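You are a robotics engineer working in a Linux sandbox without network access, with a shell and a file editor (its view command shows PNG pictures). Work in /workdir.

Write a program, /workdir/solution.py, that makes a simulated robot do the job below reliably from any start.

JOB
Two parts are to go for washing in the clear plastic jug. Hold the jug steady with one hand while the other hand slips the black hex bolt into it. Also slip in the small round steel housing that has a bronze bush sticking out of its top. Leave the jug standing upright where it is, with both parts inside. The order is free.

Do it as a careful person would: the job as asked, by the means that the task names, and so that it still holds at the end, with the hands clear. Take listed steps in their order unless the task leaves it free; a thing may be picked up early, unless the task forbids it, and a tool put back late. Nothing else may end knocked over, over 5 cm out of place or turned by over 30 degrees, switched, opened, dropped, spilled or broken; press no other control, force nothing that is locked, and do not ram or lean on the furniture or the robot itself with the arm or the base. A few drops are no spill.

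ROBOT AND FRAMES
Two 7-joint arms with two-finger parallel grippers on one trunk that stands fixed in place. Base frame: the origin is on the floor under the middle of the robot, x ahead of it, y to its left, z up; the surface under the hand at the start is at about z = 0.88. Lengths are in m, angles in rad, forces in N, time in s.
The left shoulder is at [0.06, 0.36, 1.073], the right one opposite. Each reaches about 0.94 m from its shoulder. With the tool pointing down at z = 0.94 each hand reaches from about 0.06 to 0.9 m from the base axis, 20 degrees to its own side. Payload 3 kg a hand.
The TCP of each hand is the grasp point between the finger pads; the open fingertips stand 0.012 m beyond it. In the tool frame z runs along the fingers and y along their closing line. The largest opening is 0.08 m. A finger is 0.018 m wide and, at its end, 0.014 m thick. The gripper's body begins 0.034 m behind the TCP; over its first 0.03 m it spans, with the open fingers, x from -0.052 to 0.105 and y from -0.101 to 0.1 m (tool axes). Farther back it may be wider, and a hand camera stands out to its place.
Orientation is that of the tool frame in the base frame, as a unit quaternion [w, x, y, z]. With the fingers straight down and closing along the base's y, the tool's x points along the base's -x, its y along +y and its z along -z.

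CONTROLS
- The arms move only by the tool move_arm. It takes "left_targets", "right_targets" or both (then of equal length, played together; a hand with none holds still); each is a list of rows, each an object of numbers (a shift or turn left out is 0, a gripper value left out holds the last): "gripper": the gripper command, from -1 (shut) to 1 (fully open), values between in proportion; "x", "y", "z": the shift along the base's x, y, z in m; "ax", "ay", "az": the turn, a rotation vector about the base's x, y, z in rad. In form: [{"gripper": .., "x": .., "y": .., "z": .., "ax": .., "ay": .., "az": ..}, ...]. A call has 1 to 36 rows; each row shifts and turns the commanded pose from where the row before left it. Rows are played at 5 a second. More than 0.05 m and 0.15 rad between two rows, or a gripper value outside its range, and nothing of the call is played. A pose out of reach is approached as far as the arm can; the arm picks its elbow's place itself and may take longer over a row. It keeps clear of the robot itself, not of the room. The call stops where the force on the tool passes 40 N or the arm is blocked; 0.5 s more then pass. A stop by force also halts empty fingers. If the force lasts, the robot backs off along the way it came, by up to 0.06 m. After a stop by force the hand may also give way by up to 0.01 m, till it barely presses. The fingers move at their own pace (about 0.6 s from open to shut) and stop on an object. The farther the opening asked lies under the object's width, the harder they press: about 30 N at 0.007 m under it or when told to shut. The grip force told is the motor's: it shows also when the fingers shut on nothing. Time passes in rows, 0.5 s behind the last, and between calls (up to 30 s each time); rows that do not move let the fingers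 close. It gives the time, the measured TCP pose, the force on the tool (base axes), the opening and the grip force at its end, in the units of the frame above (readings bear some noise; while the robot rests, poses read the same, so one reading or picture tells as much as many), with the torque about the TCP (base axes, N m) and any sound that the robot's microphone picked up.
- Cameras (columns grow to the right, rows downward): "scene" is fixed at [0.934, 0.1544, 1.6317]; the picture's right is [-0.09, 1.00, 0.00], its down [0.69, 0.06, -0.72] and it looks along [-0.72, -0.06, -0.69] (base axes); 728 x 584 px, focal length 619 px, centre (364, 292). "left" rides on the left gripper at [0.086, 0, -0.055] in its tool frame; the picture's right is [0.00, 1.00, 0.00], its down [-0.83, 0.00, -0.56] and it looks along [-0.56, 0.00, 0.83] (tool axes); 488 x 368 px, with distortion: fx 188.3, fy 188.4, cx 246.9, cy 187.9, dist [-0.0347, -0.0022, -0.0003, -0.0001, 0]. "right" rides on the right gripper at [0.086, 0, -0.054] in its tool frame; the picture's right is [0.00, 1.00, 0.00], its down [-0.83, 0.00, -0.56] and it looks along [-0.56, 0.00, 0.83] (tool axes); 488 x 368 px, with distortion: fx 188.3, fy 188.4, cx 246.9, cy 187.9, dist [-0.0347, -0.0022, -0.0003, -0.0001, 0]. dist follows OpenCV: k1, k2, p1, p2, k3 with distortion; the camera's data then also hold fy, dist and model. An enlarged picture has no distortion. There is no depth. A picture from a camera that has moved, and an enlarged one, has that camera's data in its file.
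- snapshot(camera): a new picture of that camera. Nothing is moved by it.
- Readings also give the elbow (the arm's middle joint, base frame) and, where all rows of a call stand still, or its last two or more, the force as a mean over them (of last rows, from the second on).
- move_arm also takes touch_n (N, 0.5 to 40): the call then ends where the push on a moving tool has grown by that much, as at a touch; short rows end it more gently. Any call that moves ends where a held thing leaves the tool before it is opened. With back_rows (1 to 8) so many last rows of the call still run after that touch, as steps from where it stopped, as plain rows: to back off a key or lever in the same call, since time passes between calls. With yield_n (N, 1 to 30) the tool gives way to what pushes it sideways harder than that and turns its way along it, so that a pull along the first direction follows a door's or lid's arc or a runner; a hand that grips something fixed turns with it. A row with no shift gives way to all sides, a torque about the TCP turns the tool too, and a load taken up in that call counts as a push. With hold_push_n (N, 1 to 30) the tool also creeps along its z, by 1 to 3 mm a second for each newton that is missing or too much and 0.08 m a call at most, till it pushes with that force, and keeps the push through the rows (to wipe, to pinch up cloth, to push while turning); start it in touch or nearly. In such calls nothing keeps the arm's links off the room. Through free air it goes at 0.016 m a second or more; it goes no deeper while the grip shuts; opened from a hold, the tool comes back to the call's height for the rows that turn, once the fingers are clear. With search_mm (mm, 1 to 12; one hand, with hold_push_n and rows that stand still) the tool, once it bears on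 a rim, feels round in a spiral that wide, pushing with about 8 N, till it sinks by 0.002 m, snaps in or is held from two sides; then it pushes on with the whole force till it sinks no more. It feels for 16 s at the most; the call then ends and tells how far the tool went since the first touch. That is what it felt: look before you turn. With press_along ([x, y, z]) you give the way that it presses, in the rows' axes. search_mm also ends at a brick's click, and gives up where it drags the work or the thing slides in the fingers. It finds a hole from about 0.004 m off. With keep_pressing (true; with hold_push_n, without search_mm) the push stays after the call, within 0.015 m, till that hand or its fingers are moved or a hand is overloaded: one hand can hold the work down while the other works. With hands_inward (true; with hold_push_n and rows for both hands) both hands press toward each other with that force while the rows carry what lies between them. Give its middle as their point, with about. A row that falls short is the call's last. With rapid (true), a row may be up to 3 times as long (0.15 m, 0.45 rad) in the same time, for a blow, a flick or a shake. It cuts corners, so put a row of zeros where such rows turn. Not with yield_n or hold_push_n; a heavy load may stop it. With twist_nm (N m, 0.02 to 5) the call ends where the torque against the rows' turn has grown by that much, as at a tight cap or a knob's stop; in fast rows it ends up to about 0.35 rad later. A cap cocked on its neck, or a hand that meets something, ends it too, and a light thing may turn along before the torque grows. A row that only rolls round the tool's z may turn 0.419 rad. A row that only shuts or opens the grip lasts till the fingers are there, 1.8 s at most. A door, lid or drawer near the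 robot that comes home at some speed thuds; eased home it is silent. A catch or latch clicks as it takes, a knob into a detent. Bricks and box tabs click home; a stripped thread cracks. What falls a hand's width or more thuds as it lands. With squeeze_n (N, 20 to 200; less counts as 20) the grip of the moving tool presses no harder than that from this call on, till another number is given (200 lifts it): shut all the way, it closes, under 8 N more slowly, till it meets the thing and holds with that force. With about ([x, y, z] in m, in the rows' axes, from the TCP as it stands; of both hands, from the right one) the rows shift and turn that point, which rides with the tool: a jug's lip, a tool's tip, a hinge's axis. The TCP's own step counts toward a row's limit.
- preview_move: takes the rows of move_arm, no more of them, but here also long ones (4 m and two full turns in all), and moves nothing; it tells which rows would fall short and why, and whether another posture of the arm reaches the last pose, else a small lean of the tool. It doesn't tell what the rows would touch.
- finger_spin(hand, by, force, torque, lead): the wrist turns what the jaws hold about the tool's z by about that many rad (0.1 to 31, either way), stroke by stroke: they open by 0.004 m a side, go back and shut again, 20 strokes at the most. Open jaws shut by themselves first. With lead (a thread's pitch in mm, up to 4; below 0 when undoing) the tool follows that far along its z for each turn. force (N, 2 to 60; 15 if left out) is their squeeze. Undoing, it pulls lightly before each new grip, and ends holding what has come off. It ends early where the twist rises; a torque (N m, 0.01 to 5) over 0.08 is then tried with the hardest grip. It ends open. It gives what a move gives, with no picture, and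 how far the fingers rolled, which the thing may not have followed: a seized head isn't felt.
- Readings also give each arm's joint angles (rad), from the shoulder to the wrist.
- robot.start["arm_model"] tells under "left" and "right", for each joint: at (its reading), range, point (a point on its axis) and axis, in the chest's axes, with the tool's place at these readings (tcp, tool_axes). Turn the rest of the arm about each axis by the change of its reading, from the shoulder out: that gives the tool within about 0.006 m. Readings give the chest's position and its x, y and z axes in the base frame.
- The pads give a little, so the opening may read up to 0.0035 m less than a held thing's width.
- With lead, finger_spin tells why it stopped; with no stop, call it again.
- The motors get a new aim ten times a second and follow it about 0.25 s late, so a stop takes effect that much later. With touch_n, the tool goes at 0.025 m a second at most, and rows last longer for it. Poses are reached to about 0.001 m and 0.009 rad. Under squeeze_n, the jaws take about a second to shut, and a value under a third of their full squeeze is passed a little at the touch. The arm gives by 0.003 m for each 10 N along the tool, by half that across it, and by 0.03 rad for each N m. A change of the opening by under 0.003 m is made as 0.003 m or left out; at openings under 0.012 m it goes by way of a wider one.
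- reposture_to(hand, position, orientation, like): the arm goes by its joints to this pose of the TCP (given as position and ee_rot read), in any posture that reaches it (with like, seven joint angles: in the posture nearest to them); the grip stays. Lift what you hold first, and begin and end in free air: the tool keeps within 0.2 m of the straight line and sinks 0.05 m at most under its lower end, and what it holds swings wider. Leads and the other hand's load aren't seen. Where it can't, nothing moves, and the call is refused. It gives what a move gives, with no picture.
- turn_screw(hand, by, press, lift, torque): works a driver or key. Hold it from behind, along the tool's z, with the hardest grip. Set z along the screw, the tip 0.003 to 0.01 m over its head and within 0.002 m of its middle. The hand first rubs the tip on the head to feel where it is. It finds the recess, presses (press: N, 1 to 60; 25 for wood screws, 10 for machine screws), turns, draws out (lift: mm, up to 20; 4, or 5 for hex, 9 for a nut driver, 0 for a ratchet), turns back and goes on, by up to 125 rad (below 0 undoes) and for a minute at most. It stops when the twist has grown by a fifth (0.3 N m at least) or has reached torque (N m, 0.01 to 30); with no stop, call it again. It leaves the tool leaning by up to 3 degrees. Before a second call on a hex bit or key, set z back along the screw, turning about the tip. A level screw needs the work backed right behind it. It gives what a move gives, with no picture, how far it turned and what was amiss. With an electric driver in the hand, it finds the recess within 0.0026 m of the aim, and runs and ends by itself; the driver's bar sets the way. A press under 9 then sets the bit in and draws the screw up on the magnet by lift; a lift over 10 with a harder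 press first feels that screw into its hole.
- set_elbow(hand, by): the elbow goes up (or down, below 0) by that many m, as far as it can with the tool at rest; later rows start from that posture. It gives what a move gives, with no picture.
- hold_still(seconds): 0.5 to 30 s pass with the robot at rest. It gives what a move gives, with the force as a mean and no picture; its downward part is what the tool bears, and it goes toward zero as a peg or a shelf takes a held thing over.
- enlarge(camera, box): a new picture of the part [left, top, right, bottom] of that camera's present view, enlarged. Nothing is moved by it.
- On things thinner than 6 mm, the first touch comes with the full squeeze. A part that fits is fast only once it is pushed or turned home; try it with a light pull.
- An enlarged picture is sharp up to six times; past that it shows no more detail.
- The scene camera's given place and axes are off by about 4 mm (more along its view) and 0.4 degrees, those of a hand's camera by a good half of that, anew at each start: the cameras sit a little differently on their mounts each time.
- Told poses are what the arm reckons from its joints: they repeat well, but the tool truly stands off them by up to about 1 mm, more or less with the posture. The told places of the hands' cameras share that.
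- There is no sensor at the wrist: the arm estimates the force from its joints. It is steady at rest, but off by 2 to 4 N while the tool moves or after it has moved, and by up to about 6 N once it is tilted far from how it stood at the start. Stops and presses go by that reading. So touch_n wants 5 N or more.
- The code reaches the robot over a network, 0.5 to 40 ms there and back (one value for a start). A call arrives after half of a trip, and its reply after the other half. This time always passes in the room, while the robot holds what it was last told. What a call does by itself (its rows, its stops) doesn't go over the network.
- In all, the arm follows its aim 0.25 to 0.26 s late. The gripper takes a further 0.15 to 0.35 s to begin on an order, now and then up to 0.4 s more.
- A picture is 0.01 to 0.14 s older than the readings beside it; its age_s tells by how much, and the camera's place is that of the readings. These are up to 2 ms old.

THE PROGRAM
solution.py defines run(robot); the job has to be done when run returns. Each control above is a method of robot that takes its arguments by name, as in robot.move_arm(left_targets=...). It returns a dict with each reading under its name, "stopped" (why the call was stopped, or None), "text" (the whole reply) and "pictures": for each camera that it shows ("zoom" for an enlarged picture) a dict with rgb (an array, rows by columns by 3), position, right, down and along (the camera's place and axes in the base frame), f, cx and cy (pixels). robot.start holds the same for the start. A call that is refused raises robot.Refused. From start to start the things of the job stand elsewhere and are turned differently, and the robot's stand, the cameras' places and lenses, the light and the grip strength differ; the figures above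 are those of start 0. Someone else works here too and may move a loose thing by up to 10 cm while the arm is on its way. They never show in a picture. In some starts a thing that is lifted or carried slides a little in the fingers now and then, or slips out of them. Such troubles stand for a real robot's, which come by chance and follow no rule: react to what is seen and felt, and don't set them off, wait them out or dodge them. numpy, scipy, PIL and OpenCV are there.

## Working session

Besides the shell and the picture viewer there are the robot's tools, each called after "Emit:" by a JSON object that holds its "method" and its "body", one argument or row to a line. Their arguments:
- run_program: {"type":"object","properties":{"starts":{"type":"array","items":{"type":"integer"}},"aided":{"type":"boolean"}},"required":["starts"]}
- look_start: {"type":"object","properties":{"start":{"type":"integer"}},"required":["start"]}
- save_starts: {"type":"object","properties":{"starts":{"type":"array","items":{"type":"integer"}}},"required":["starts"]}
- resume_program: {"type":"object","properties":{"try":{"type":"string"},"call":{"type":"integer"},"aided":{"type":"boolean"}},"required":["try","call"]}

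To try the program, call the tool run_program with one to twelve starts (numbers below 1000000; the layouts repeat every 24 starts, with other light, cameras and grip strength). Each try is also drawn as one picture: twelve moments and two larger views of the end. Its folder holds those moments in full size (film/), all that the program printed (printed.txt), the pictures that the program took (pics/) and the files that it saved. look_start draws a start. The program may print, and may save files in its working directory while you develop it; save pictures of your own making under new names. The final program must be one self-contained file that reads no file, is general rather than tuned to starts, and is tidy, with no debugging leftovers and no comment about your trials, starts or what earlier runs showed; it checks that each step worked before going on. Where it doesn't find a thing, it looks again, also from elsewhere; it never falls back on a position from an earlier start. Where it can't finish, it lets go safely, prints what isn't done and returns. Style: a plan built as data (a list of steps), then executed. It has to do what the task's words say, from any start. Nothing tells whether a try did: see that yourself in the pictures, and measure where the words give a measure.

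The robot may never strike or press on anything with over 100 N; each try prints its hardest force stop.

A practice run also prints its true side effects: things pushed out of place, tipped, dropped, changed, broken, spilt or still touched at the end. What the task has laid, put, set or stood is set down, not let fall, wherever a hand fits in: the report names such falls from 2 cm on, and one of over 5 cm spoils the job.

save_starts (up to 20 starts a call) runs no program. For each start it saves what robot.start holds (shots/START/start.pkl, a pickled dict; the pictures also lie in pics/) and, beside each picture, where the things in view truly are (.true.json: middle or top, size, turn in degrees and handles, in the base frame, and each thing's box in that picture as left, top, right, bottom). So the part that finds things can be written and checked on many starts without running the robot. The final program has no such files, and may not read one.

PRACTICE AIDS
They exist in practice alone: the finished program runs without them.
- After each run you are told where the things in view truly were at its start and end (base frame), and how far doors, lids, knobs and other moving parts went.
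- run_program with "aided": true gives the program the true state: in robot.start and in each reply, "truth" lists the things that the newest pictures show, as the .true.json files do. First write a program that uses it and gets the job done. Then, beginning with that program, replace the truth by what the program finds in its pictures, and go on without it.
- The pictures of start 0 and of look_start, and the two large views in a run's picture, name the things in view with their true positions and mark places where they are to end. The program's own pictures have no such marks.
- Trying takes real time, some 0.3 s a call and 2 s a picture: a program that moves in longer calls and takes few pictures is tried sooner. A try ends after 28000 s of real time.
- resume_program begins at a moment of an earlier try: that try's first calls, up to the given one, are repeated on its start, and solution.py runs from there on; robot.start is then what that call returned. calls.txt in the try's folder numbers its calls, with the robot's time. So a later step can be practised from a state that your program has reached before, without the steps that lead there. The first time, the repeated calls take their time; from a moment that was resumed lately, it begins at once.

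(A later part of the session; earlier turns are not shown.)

View /tmp/m0.png

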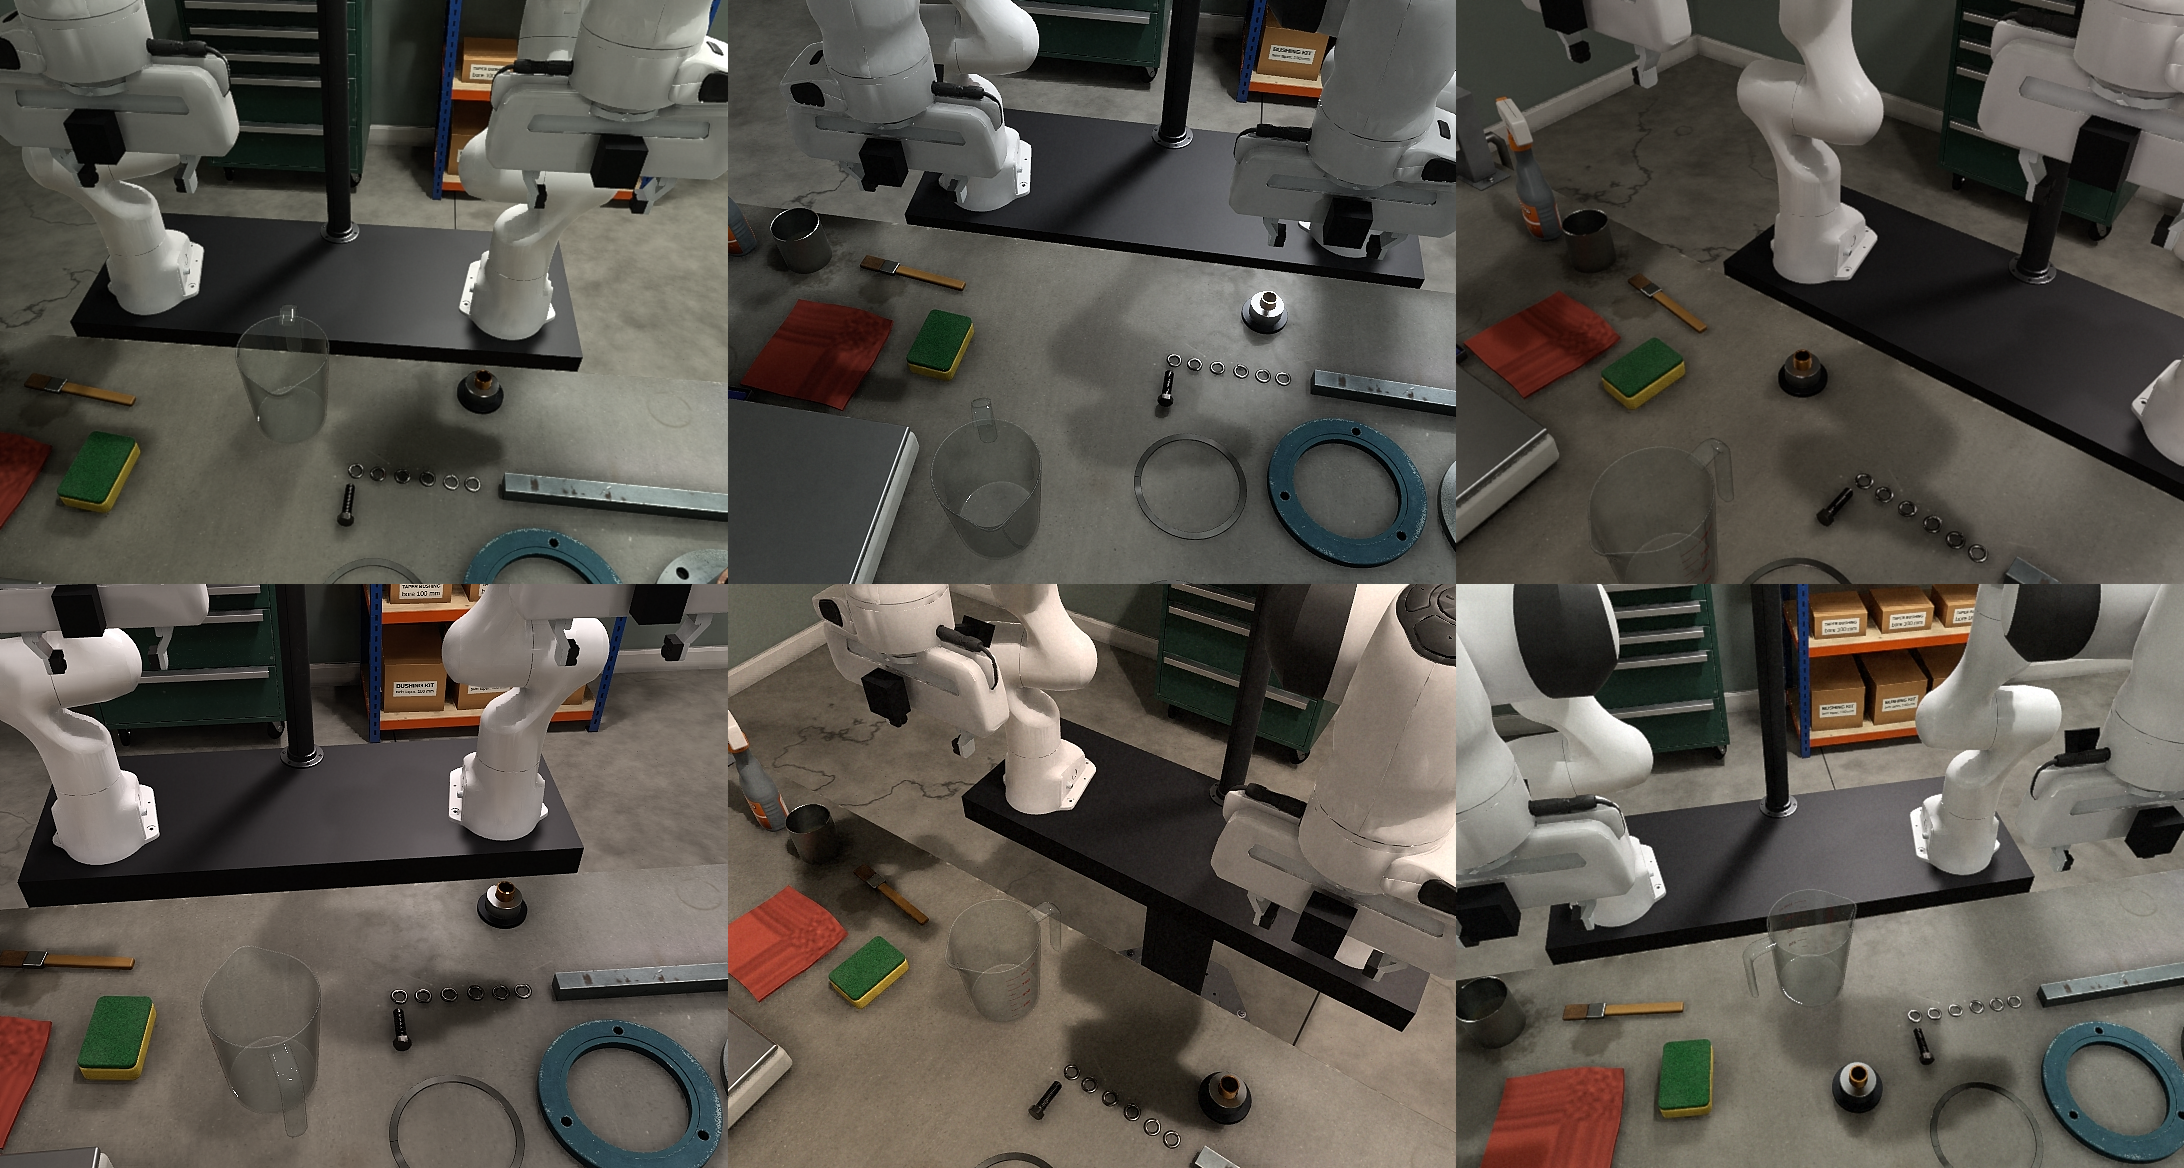

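View /tmp/m1.png

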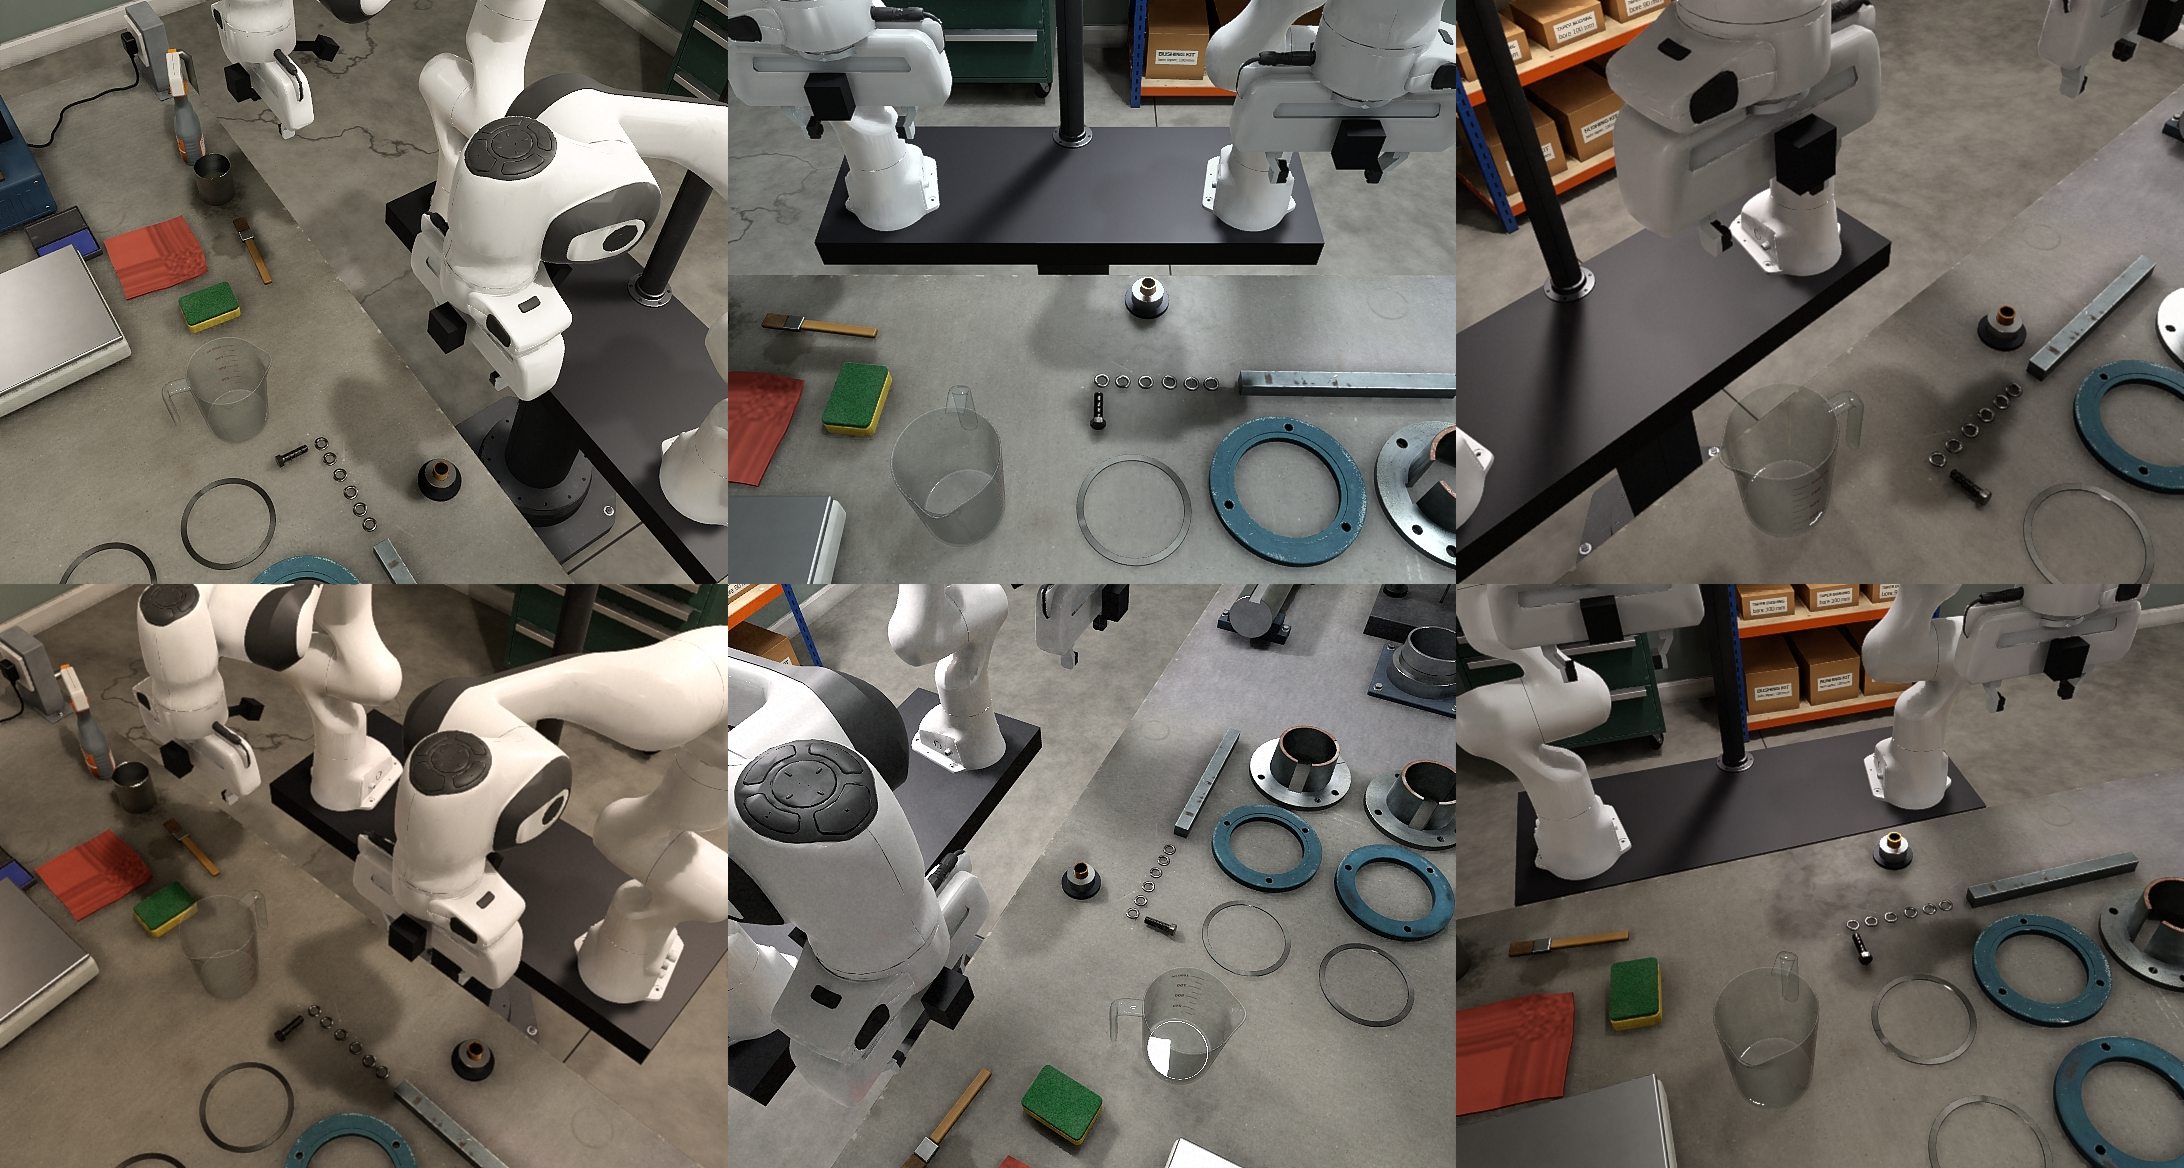

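View /tmp/m2.png

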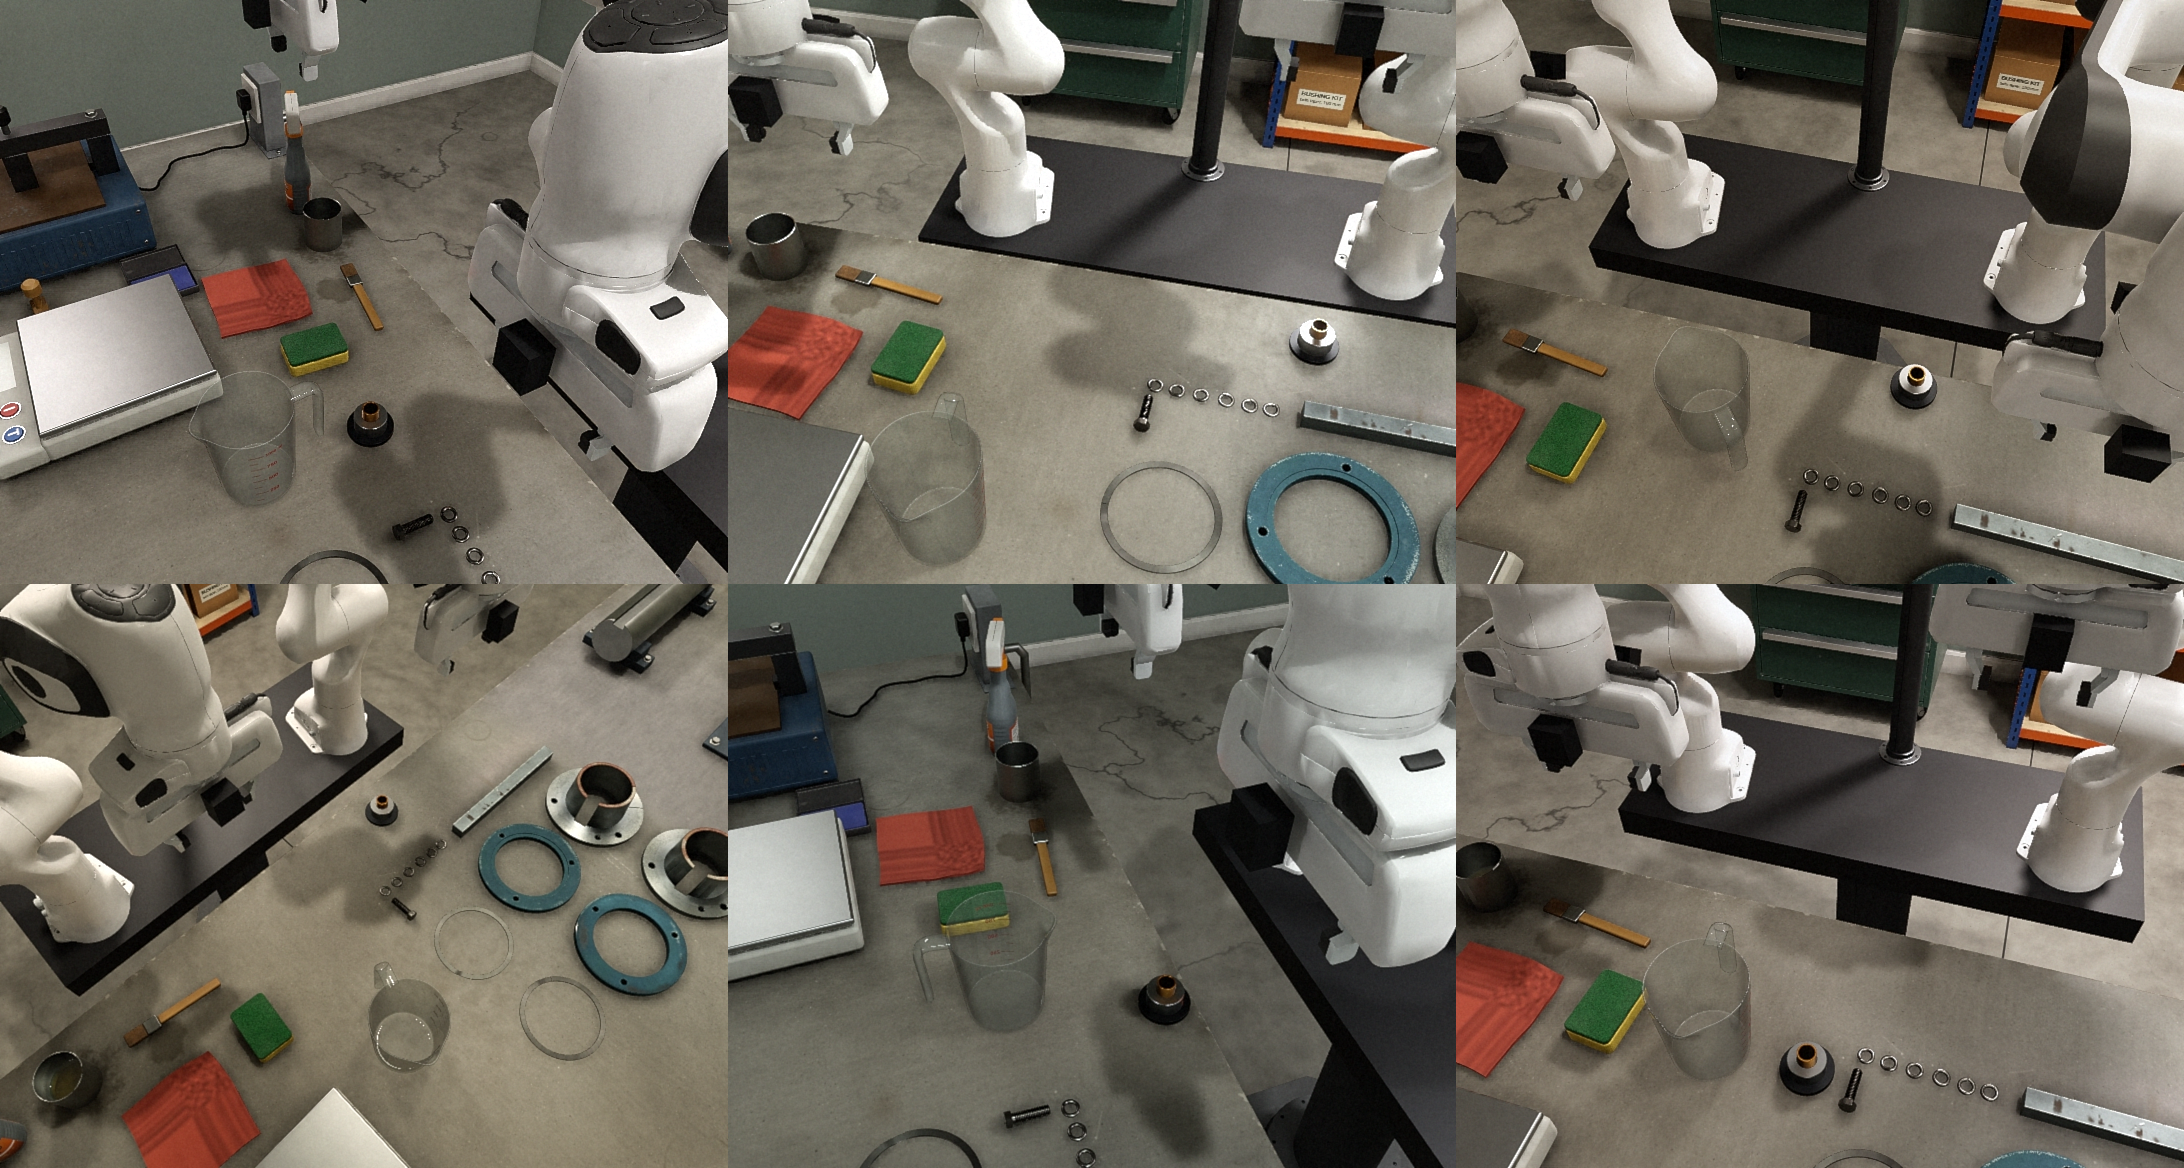

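View /tmp/m3.png

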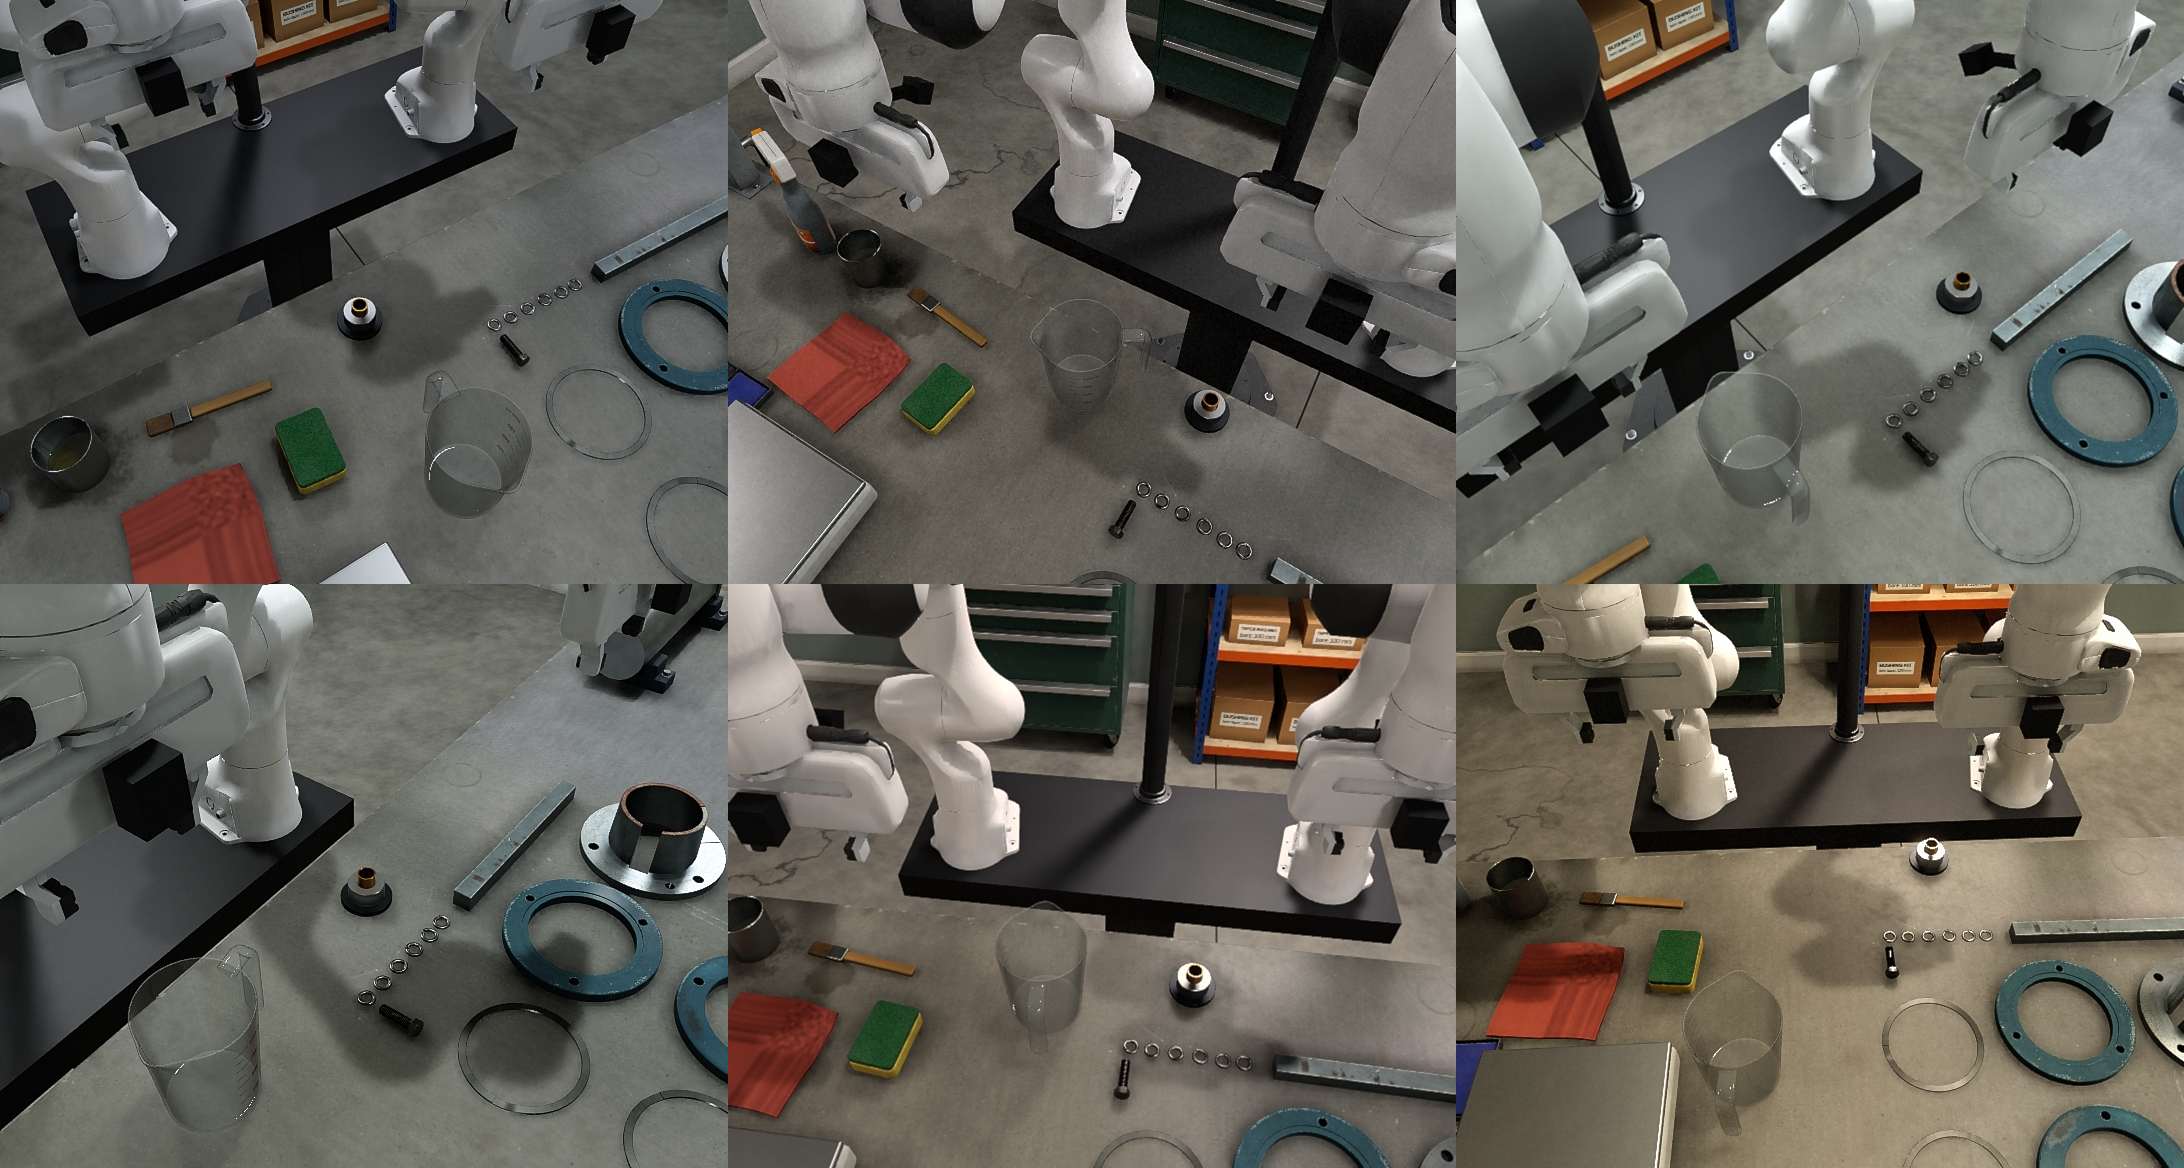

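```bash
cd /workdir; cat > solution.py <<'E'
import numpy as np, pickle
def run(robot):
    s=robot.start
    tr=s['truth']
    print(type(tr), tr if not isinstance(tr,dict) else tr.keys())
    p=s['pictures']['scene']
    def proj(X):
        d=np.array(X)-p['position']; z=d@p['along']
        return p['cx']+p['f']*(d@p['right'])/z, p['cy']+p['f']*(d@p['down'])/z, p['f']/z
    out={}
    things=tr if isinstance(tr,list) else tr.get('things',tr)
    for t in things:
        if t['name'] in('measuring jug','hex bolt','bush housing') and t['name'] not in out:
            u,v,k=proj(t['centre'])
            h=k*(0.125 if 'jug' in t['name'] else 0.055)
            box=[int(max(0,u-h)),int(max(0,v-h)),int(min(727,u+h)),int(min(583,v+h))]
            r=robot.enlarge(camera='scene',box=box)
            z=r['pictures']['zoom']
            print(t['name'],box,z['rgb'].shape,{a:b for a,b in z.items() if a!='rgb'}, r['text'][:300], r.get('t'))
            out[t['name']]=z
    pickle.dump((out,things),open('zooms.pkl','wb'))
E
```

```text
(no output)
```

Emit:
{"method": "run_program", "body": {
  "starts": [16,12],
  "aided": true
}}

```text
start 16: the program ran to its end; ended at 0 s after 3 calls; force stops 0; side effects: none; picture: runs/003_start16/film.png
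truly, at the start (base frame, m): measuring jug middle [0.659, -0.068, 0.952], turned -7.0 degrees; hex bolt middle [0.662, 0.102, 0.888], turned 89.0 degrees; bush housing middle [0.451, 0.005, 0.895], turned -137.0 degrees; left bronze bush middle [0.451, 0.005, 0.913], slid to 0.0 (shut 0.0, open 0.016); oil brush middle [0.52, -0.312, 0.884], turned -98.0 degrees
truly, at the end (base frame, m): measuring jug middle [0.659, -0.068, 0.952], turned -7.0 degrees; hex bolt middle [0.662, 0.102, 0.888], turned 89.0 degrees; bush housing middle [0.451, 0.005, 0.895], turned -137.0 degrees; left bronze bush middle [0.451, 0.005, 0.913], slid to 0.0 (shut 0.0, open 0.016); oil brush middle [0.52, -0.312, 0.884], turned -98.0 degrees
truly, parts that move: left bronze bush slides from 0 (shut) to 16 (open) mm: 0 at the start, 0 to 0 on the way, 0 at the end
<class 'list'> [{'name': 'measuring jug', 'centre': [0.659, -0.068, 0.952], 'size': [0.173, 0.12, 0.145], 'yaw': -7.0, 'tilt': 0, 'foot_top_z': [0.88, 1.025], 'handles': [[0.738, -0.078, 0.96]]}, {'name': 'hex bolt', 'centre': [0.662, 0.102, 0.888], 'size': [0.022, 0.019, 0.052], 'yaw': 89.0, 'tilt': 86, 'foot_top_z': [0.877, 0.9]}, {'name': 'bush housing', 'centre': [0.451, 0.005, 0.895], 'size': [0.068, 0.068, 0.03], 'yaw': -137.0, 'tilt': 0, 'foot_top_z': [0.88, 0.91]}, {'name': 'left bronze bush', 'centre': [0.451, 0.005, 0.913], 'moves': 'slides', 'axis': [0.0, 0.0, -1.0], 'now': 0.0, 'shut_open': [0.0, 0.016]}, {'name': 'oil brush', 'centre': [0.52, -0.312, 0.884], 'size': [0.175, 0.025, 0.009], 'yaw': -98.0, 'tilt': 0, 'foot_top_z': [0.88, 0.889]}]
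measuring jug [157, 281, 359, 483] (584, 728, 3) {'position': array([0.7326, 0.5299, 1.6877]), 'right': array([-0.9428,  0.3335,  0.    ]), 'down': array([ 0.2338,  0.6609, -0.7131]), 'along': array([-0.2378, -0.6723, -0.701 ]), 'f': 2187.4, 'cx': 670.5, 'cy': 31.8, 'age_s': 0.11} 2.89 times; it has an f, cx and cy of its own None
hex bolt [249, 480, 345, 577] (584, 728, 3) {'position': array([0.7326, 0.5299, 1.6877]), 'right': array([-0.9428,  0.3335,  0.    ]), 'down': array([ 0.2338,  0.6609, -0.7131]), 'along': array([-0.2378, -0.6723, -0.701 ]), 'f': 4555.2, 'cx': 767.4, 'cy': -1131.9, 'age_s': 0.106} 6.02 times; it has an f, cx and cy of its own None
bush housing [391, 367, 476, 452] (584, 728, 3) {'position': array([0.7326, 0.5299, 1.6877]), 'right': array([-0.9428,  0.3335,  0.    ]), 'down': array([ 0.2338,  0.6609, -0.7131]), 'along': array([-0.2378, -0.6723, -0.701 ]), 'f': 5198.3, 'cx': -113.5, 'cy': -515.3, 'age_s': 0.093} 6.87 times; it has an f, cx and cy of its own None

start 12: the program ran to its end; ended at 0 s after 3 calls; force stops 0; side effects: none; picture: runs/003_start12/film.png
truly, at the start (base frame, m): measuring jug middle [0.743, -0.164, 0.952], turned -179.0 degrees; hex bolt middle [0.612, 0.002, 0.888], turned 89.0 degrees; bush housing middle [0.587, -0.161, 0.895], turned -130.0 degrees; lock washer middle [0.567, 0.133, 0.883], turned 178.0 degrees; lock washer middle [0.567, 0.161, 0.883], turned 147.0 degrees; lock washer middle [0.565, 0.103, 0.883], turned -142.0 degrees; lock washer middle [0.564, 0.069, 0.883], turned 75.0 degrees; lock washer middle [0.564, 0.037, 0.883], turned 22.0 degrees; lock washer middle [0.562, 0.007, 0.883], turned -35.0 degrees; back-up plate middle [0.722, 0.239, 0.887], turned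 90.0 degrees; retaining ring middle [0.746, 0.046, 0.881], turned 90.0 degrees; long shaft key middle [0.574, 0.348, 0.893], turned 89.0 degrees; scouring sponge middle [0.6, -0.325, 0.896]
truly, at the end (base frame, m): measuring jug middle [0.743, -0.164, 0.952], turned -179.0 degrees; hex bolt middle [0.612, 0.002, 0.888], turned 89.0 degrees; bush housing middle [0.587, -0.161, 0.895], turned -130.0 degrees; lock washer middle [0.567, 0.133, 0.883], turned 178.0 degrees; lock washer middle [0.567, 0.161, 0.883], turned 147.0 degrees; lock washer middle [0.565, 0.103, 0.883], turned -142.0 degrees; lock washer middle [0.564, 0.069, 0.883], turned 75.0 degrees; lock washer middle [0.564, 0.037, 0.883], turned 22.0 degrees; lock washer middle [0.562, 0.007, 0.883], turned -35.0 degrees; back-up plate middle [0.722, 0.239, 0.887], turned 90.0 degrees; retaining ring middle [0.746, 0.046, 0.881], turned 90.0 degrees; long shaft key middle [0.574, 0.348, 0.893], turned 89.0 degrees; scouring sponge middle [0.6, -0.325, 0.896]
t_top_z': [0.88, 0.91]}, {'name': 'lock washer', 'centre': [0.567, 0.133, 0.883], 'size': [0.022, 0.022, 0.006], 'yaw': 178.0, 'tilt': 0, 'foot_top_z': [0.88, 0.886]}, {'name': 'lock washer', 'centre': [0.567, 0.161, 0.883], 'size': [0.022, 0.022, 0.006], 'yaw': 147.0, 'tilt': 0, 'foot_top_z': [0.88, 0.886]}, {'name': 'lock washer', 'centre': [0.565, 0.103, 0.883], 'size': [0.022, 0.021, 0.006], 'yaw': -142.0, 'tilt': 0, 'foot_top_z': [0.88, 0.886]}, {'name': 'lock washer', 'centre': [0.564, 0.069, 0.883], 'size': [0.022, 0.021, 0.006], 'yaw': 75.0, 'tilt': 0, 'foot_top_z': [0.88, 0.886]}, {'name': 'lock washer', 'centre': [0.564, 0.037, 0.883], 'size': [0.022, 0.021, 0.006], 'yaw': 22.0, 'tilt': 0, 'foot_top_z': [0.88, 0.886]}, {'name': 'lock washer',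 'centre': [0.562, 0.007, 0.883], 'size': [0.022, 0.021, 0.006], 'yaw': -35.0, 'tilt': 0, 'foot_top_z': [0.88, 0.886]}, {'name': 'back-up plate', 'centre': [0.722, 0.239, 0.887], 'size': [0.194, 0.194, 0.015], 'yaw': 90.0, 'tilt': 0, 'foot_top_z': [0.88, 0.895]}, {'name': 'retaining ring', 'centre': [0.746, 0.046, 0.881], 'size': [0.143, 0.143, 0.003], 'yaw': 90.0, 'tilt': 0, 'foot_top_z': [0.88, 0.883]}, {'name': 'long shaft key', 'centre': [0.574, 0.348, 0.893], 'size': [0.296, 0.025, 0.025], 'yaw': 89.0, 'tilt': 0, 'foot_top_z': [0.88, 0.905]}, {'name': 'scouring sponge', 'centre': [0.6, -0.325, 0.896], 'corners': [[0.552, -0.35, 0.883], [0.641, -0.359, 0.883], [0.648, -0.3, 0.883], [0.559, -0.291, 0.909]], 'top_z': 0.912}]
measuring jug [168, 345, 360, 538] (584, 728, 3) {'position': array([0.8688, 0.3509, 1.6807]), 'right': array([-0.8844,  0.4667,  0.    ]), 'down': array([ 0.3134,  0.5939, -0.741 ]), 'along': array([-0.3458, -0.6553, -0.6715]), 'f': 2031.4, 'cx': 666.6, 'cy': -160.4, 'age_s': 0.05} 3.03 times; it has an f, cx and cy of its own None
hex bolt [371, 485, 458, 572] (584, 728, 3) {'position': array([0.8688, 0.3509, 1.6807]), 'right': array([-0.8844,  0.4667,  0.    ]), 'down': array([ 0.3134,  0.5939, -0.741 ]), 'along': array([-0.3458, -0.6553, -0.6715]), 'f': 4506.5, 'cx': 25.0, 'cy': -1295.5, 'age_s': 0.037} 6.71 times; it has an f, cx and cy of its own None
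bush housing [332, 386, 409, 463] (584, 728, 3) {'position': array([0.8688, 0.3509, 1.6807]), 'right': array([-0.8844,  0.4667,  0.    ]), 'down': array([ 0.3134,  0.5939, -0.741 ]), 'along': array([-0.3458, -0.6553, -0.6715]), 'f': 5091.7, 'cx': 314.7, 'cy': -712.9, 'age_s': 0.033} 7.58 times; it has an f, cx and cy of its own None
```

```bash
cd /workdir; ls -R runs | head -40; python3 - <<'E'
from PIL import Image
import glob
im=Image.new('RGB',(728*3,584*2))
for r,d in enumerate(['003_start16','003_start12']):
    for i,f in enumerate(sorted(glob.glob(f'runs/{d}/pics/*zoom*.png'))):
        im.paste(Image.open(f),(i*728,r*584))
im.save('/tmp/z.png')
E
```

```text
runs:
003_start12
003_start16

runs/003_start12:
calls.txt
film
film.png
pics
printed.txt
solution.py
zooms.pkl

runs/003_start12/film:
00_0s.png
01_0s.png
02_0s.png
03_0s.png
04_0s.png
05_0s.png
06_0s.png
07_0s.png
08_0s.png
09_0s.png
10_0s.png
11_0s.png

runs/003_start12/pics:
000_left.json
000_left.png
000_right.json
000_right.png
000_scene.json
000_scene.png
001_zoom.json
001_zoom.png
002_zoom.json
002_zoom.png
003_zoom.json
003_zoom.png
```

View /tmp/z.png

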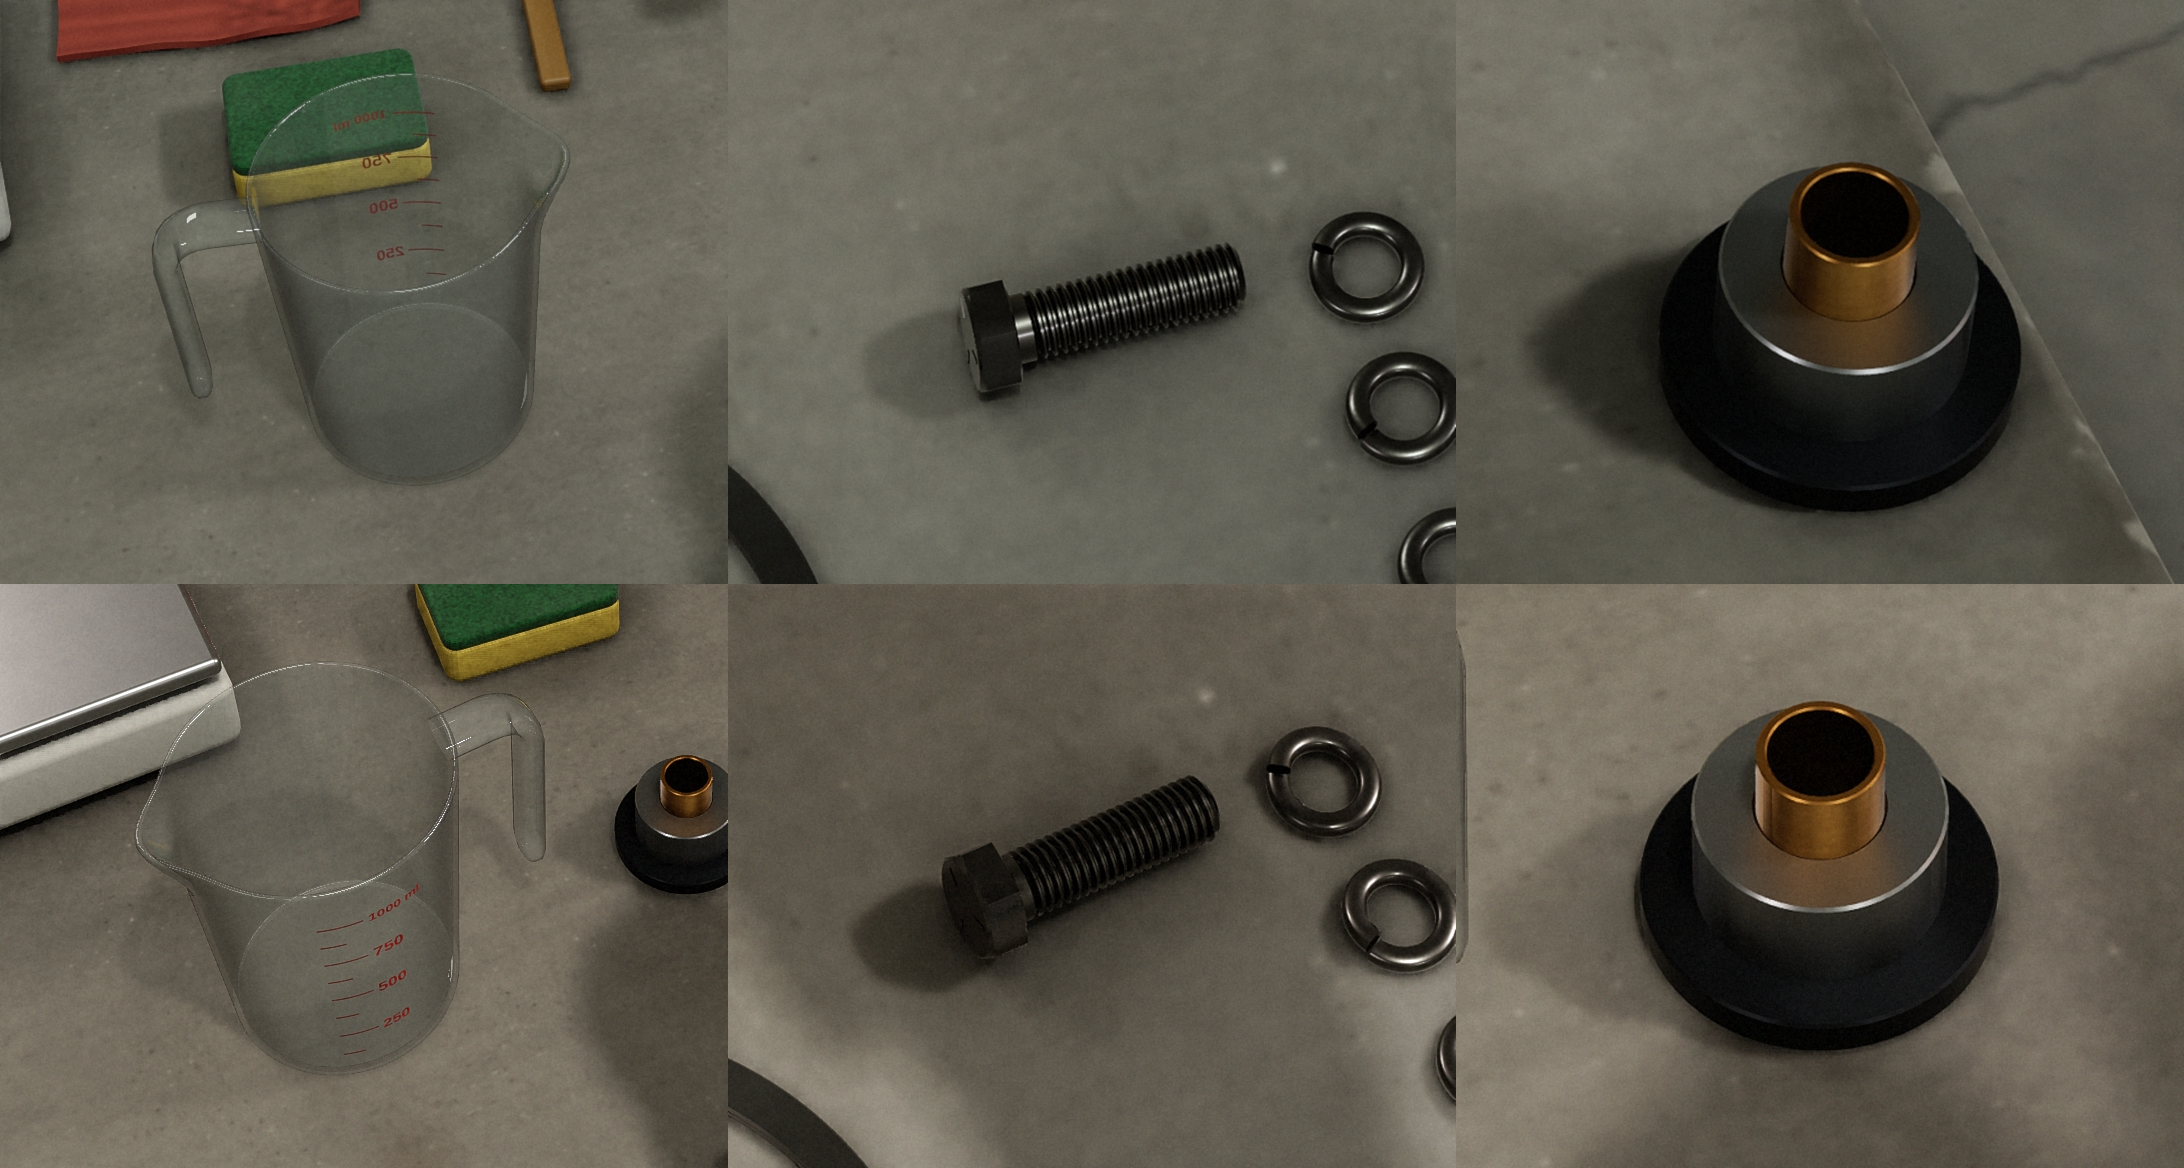

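```bash
cd /workdir; cat > geo.py <<'E'
import numpy as np, pickle
def ray(p,u,v):
    d=p['along']+p['right']*(u-p['cx'])/p['f']+p['down']*(v-p['cy'])/p['f']
    return d/np.linalg.norm(d)
def onz(p,u,v,z):
    d=ray(p,u,v); return p['position']+d*(z-p['position'][2])/d[2]
def circ(P):
    P=np.array(P)[:,:2]; A=np.c_[2*P,np.ones(len(P))]; s=np.linalg.lstsq(A,(P**2).sum(1),rcond=None)[0]
    return s[:2],np.sqrt(s[2]+s[:2]@s[:2])
if __name__=='__main__':
    o,th=pickle.load(open('runs/003_start16/zooms.pkl','rb'))
    p=o['measuring jug']
    rim=[onz(p,u,v,1.025) for u,v in [(247,197),(280,118),(340,84),(400,73),(460,84),(270,250),(330,282),(400,292),(470,274),(510,247)]]
    c,r=circ(rim); print(c,r, 'spout',onz(p,570,155,1.025),np.linalg.norm(onz(p,570,155,1.025)[:2]-c))
    for z in (0.88,0.883,0.886): print(z,circ([onz(p,u,v,z) for u,v in [(314,400),(340,338),(425,303),(500,325),(526,380),(420,478),(350,458)]]))
    print('outer',circ([onz(p,u,v,0.882) for u,v in [(312,420),(350,467),(420,485),(490,460),(533,400)]]))
    yaw=np.radians(-7); e=np.array([np.cos(yaw),np.sin(yaw),0]); n=np.array([-e[1],e[0],0]); C=np.r_[c,0]
    for u,v in [(250,220),(210,225),(180,235),(166,262),(185,330),(202,390)]:
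        d=ray(p,u,v); X=p['position']+d*((C-p['position'])@n)/(d@n); print((u,v),(X-C)@e,X[2])
    p=o['bush housing']; ox=1456
    for nm,z,pts in [('bushtop',0.926,[(1787,215),(1853,162),(1920,215),(1853,268)]),('boss',0.91,[(1718,262),(1850,374),(1978,262),(1770,182),(1930,182),(1770,352)]),('flange',0.888,[(1659,340),(2020,345),(1850,488),(1720,452),(1960,455)]),('fl0',0.88,[(1850,511),(1730,480),(1960,478),(1680,420)])]:
        for dz in (-0.004,0,0.004): print(nm,z+dz,circ([onz(p,u-ox,v,z+dz) for u,v in pts]))
    p=o['hex bolt']; ox=728
    for u,v in [(965,340),(1015,335),(1245,270),(1000,281),(1010,392),(1130,265),(1145,335)]: print(onz(p,u-ox,v,0.888))
E
python3 geo.py
```

```text
[ 0.64100907 -0.06337765] 0.05937782394613252 spout [ 0.57048011 -0.05164426  1.025     ] 0.07149830136054966
0.88 (array([ 0.64127429, -0.06652469]), np.float64(0.048123524824388385))
0.883 (array([ 0.6416135 , -0.06430942]), np.float64(0.04794478200593246))
0.886 (array([ 0.6419527 , -0.06209415]), np.float64(0.04776603918746597))
outer (array([ 0.64139937, -0.06351607]), np.float64(0.050448349146895444))
(250, 220) 0.05982952609416554 1.013949531502698
(210, 225) 0.07571486016755513 1.014874955477842
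(180, 235) 0.08813531445695666 1.0118401047658994
(166, 262) 0.09609151741142569 0.9969210293345264
(185, 330) 0.09537171639626199 0.9519135553166456
(202, 390) 0.09459553958508828 0.9094270356655477
bushtop 0.922 (array([0.44811404, 0.00734431]), np.float64(0.012209887923584094))
bushtop 0.926 (array([0.44960018, 0.01007413]), np.float64(0.012146103736969756))
bushtop 0.93 (array([0.45108633, 0.01280395]), np.float64(0.01208231955034147))
boss 0.906 (array([0.44753908, 0.00725067]), np.float64(0.024633554808158577))
boss 0.91 (array([0.44899775, 0.00992509]), np.float64(0.0245075036130308))
boss 0.914 (array([0.45045642, 0.01259952]), np.float64(0.02438145241789947))
flange 0.884 (array([0.44854692, 0.00718148]), np.float64(0.03412297479752456))
flange 0.888 (array([0.44996064, 0.00978304]), np.float64(0.03395314538457655))
flange 0.892 (array([0.45137437, 0.0123846 ]), np.float64(0.033783315971622326))
fl0 0.876 (array([0.44874531, 0.00838966]), np.float64(0.0326317798836041))
fl0 0.88 (array([0.45014413, 0.01095963]), np.float64(0.03247097278796434))
fl0 0.884 (array([0.45154295, 0.01352959]), np.float64(0.03231016569231973))
[0.68754576 0.10268837 0.888     ]
[0.67839474 0.10485129 0.888     ]
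[0.63353889 0.10658886 0.888     ]
[0.67818661 0.09320852 0.888     ]
[0.68228044 0.11561537 0.888     ]
[0.6539281  0.09827668 0.888     ]
[0.655274   0.11302988 0.888     ]
```

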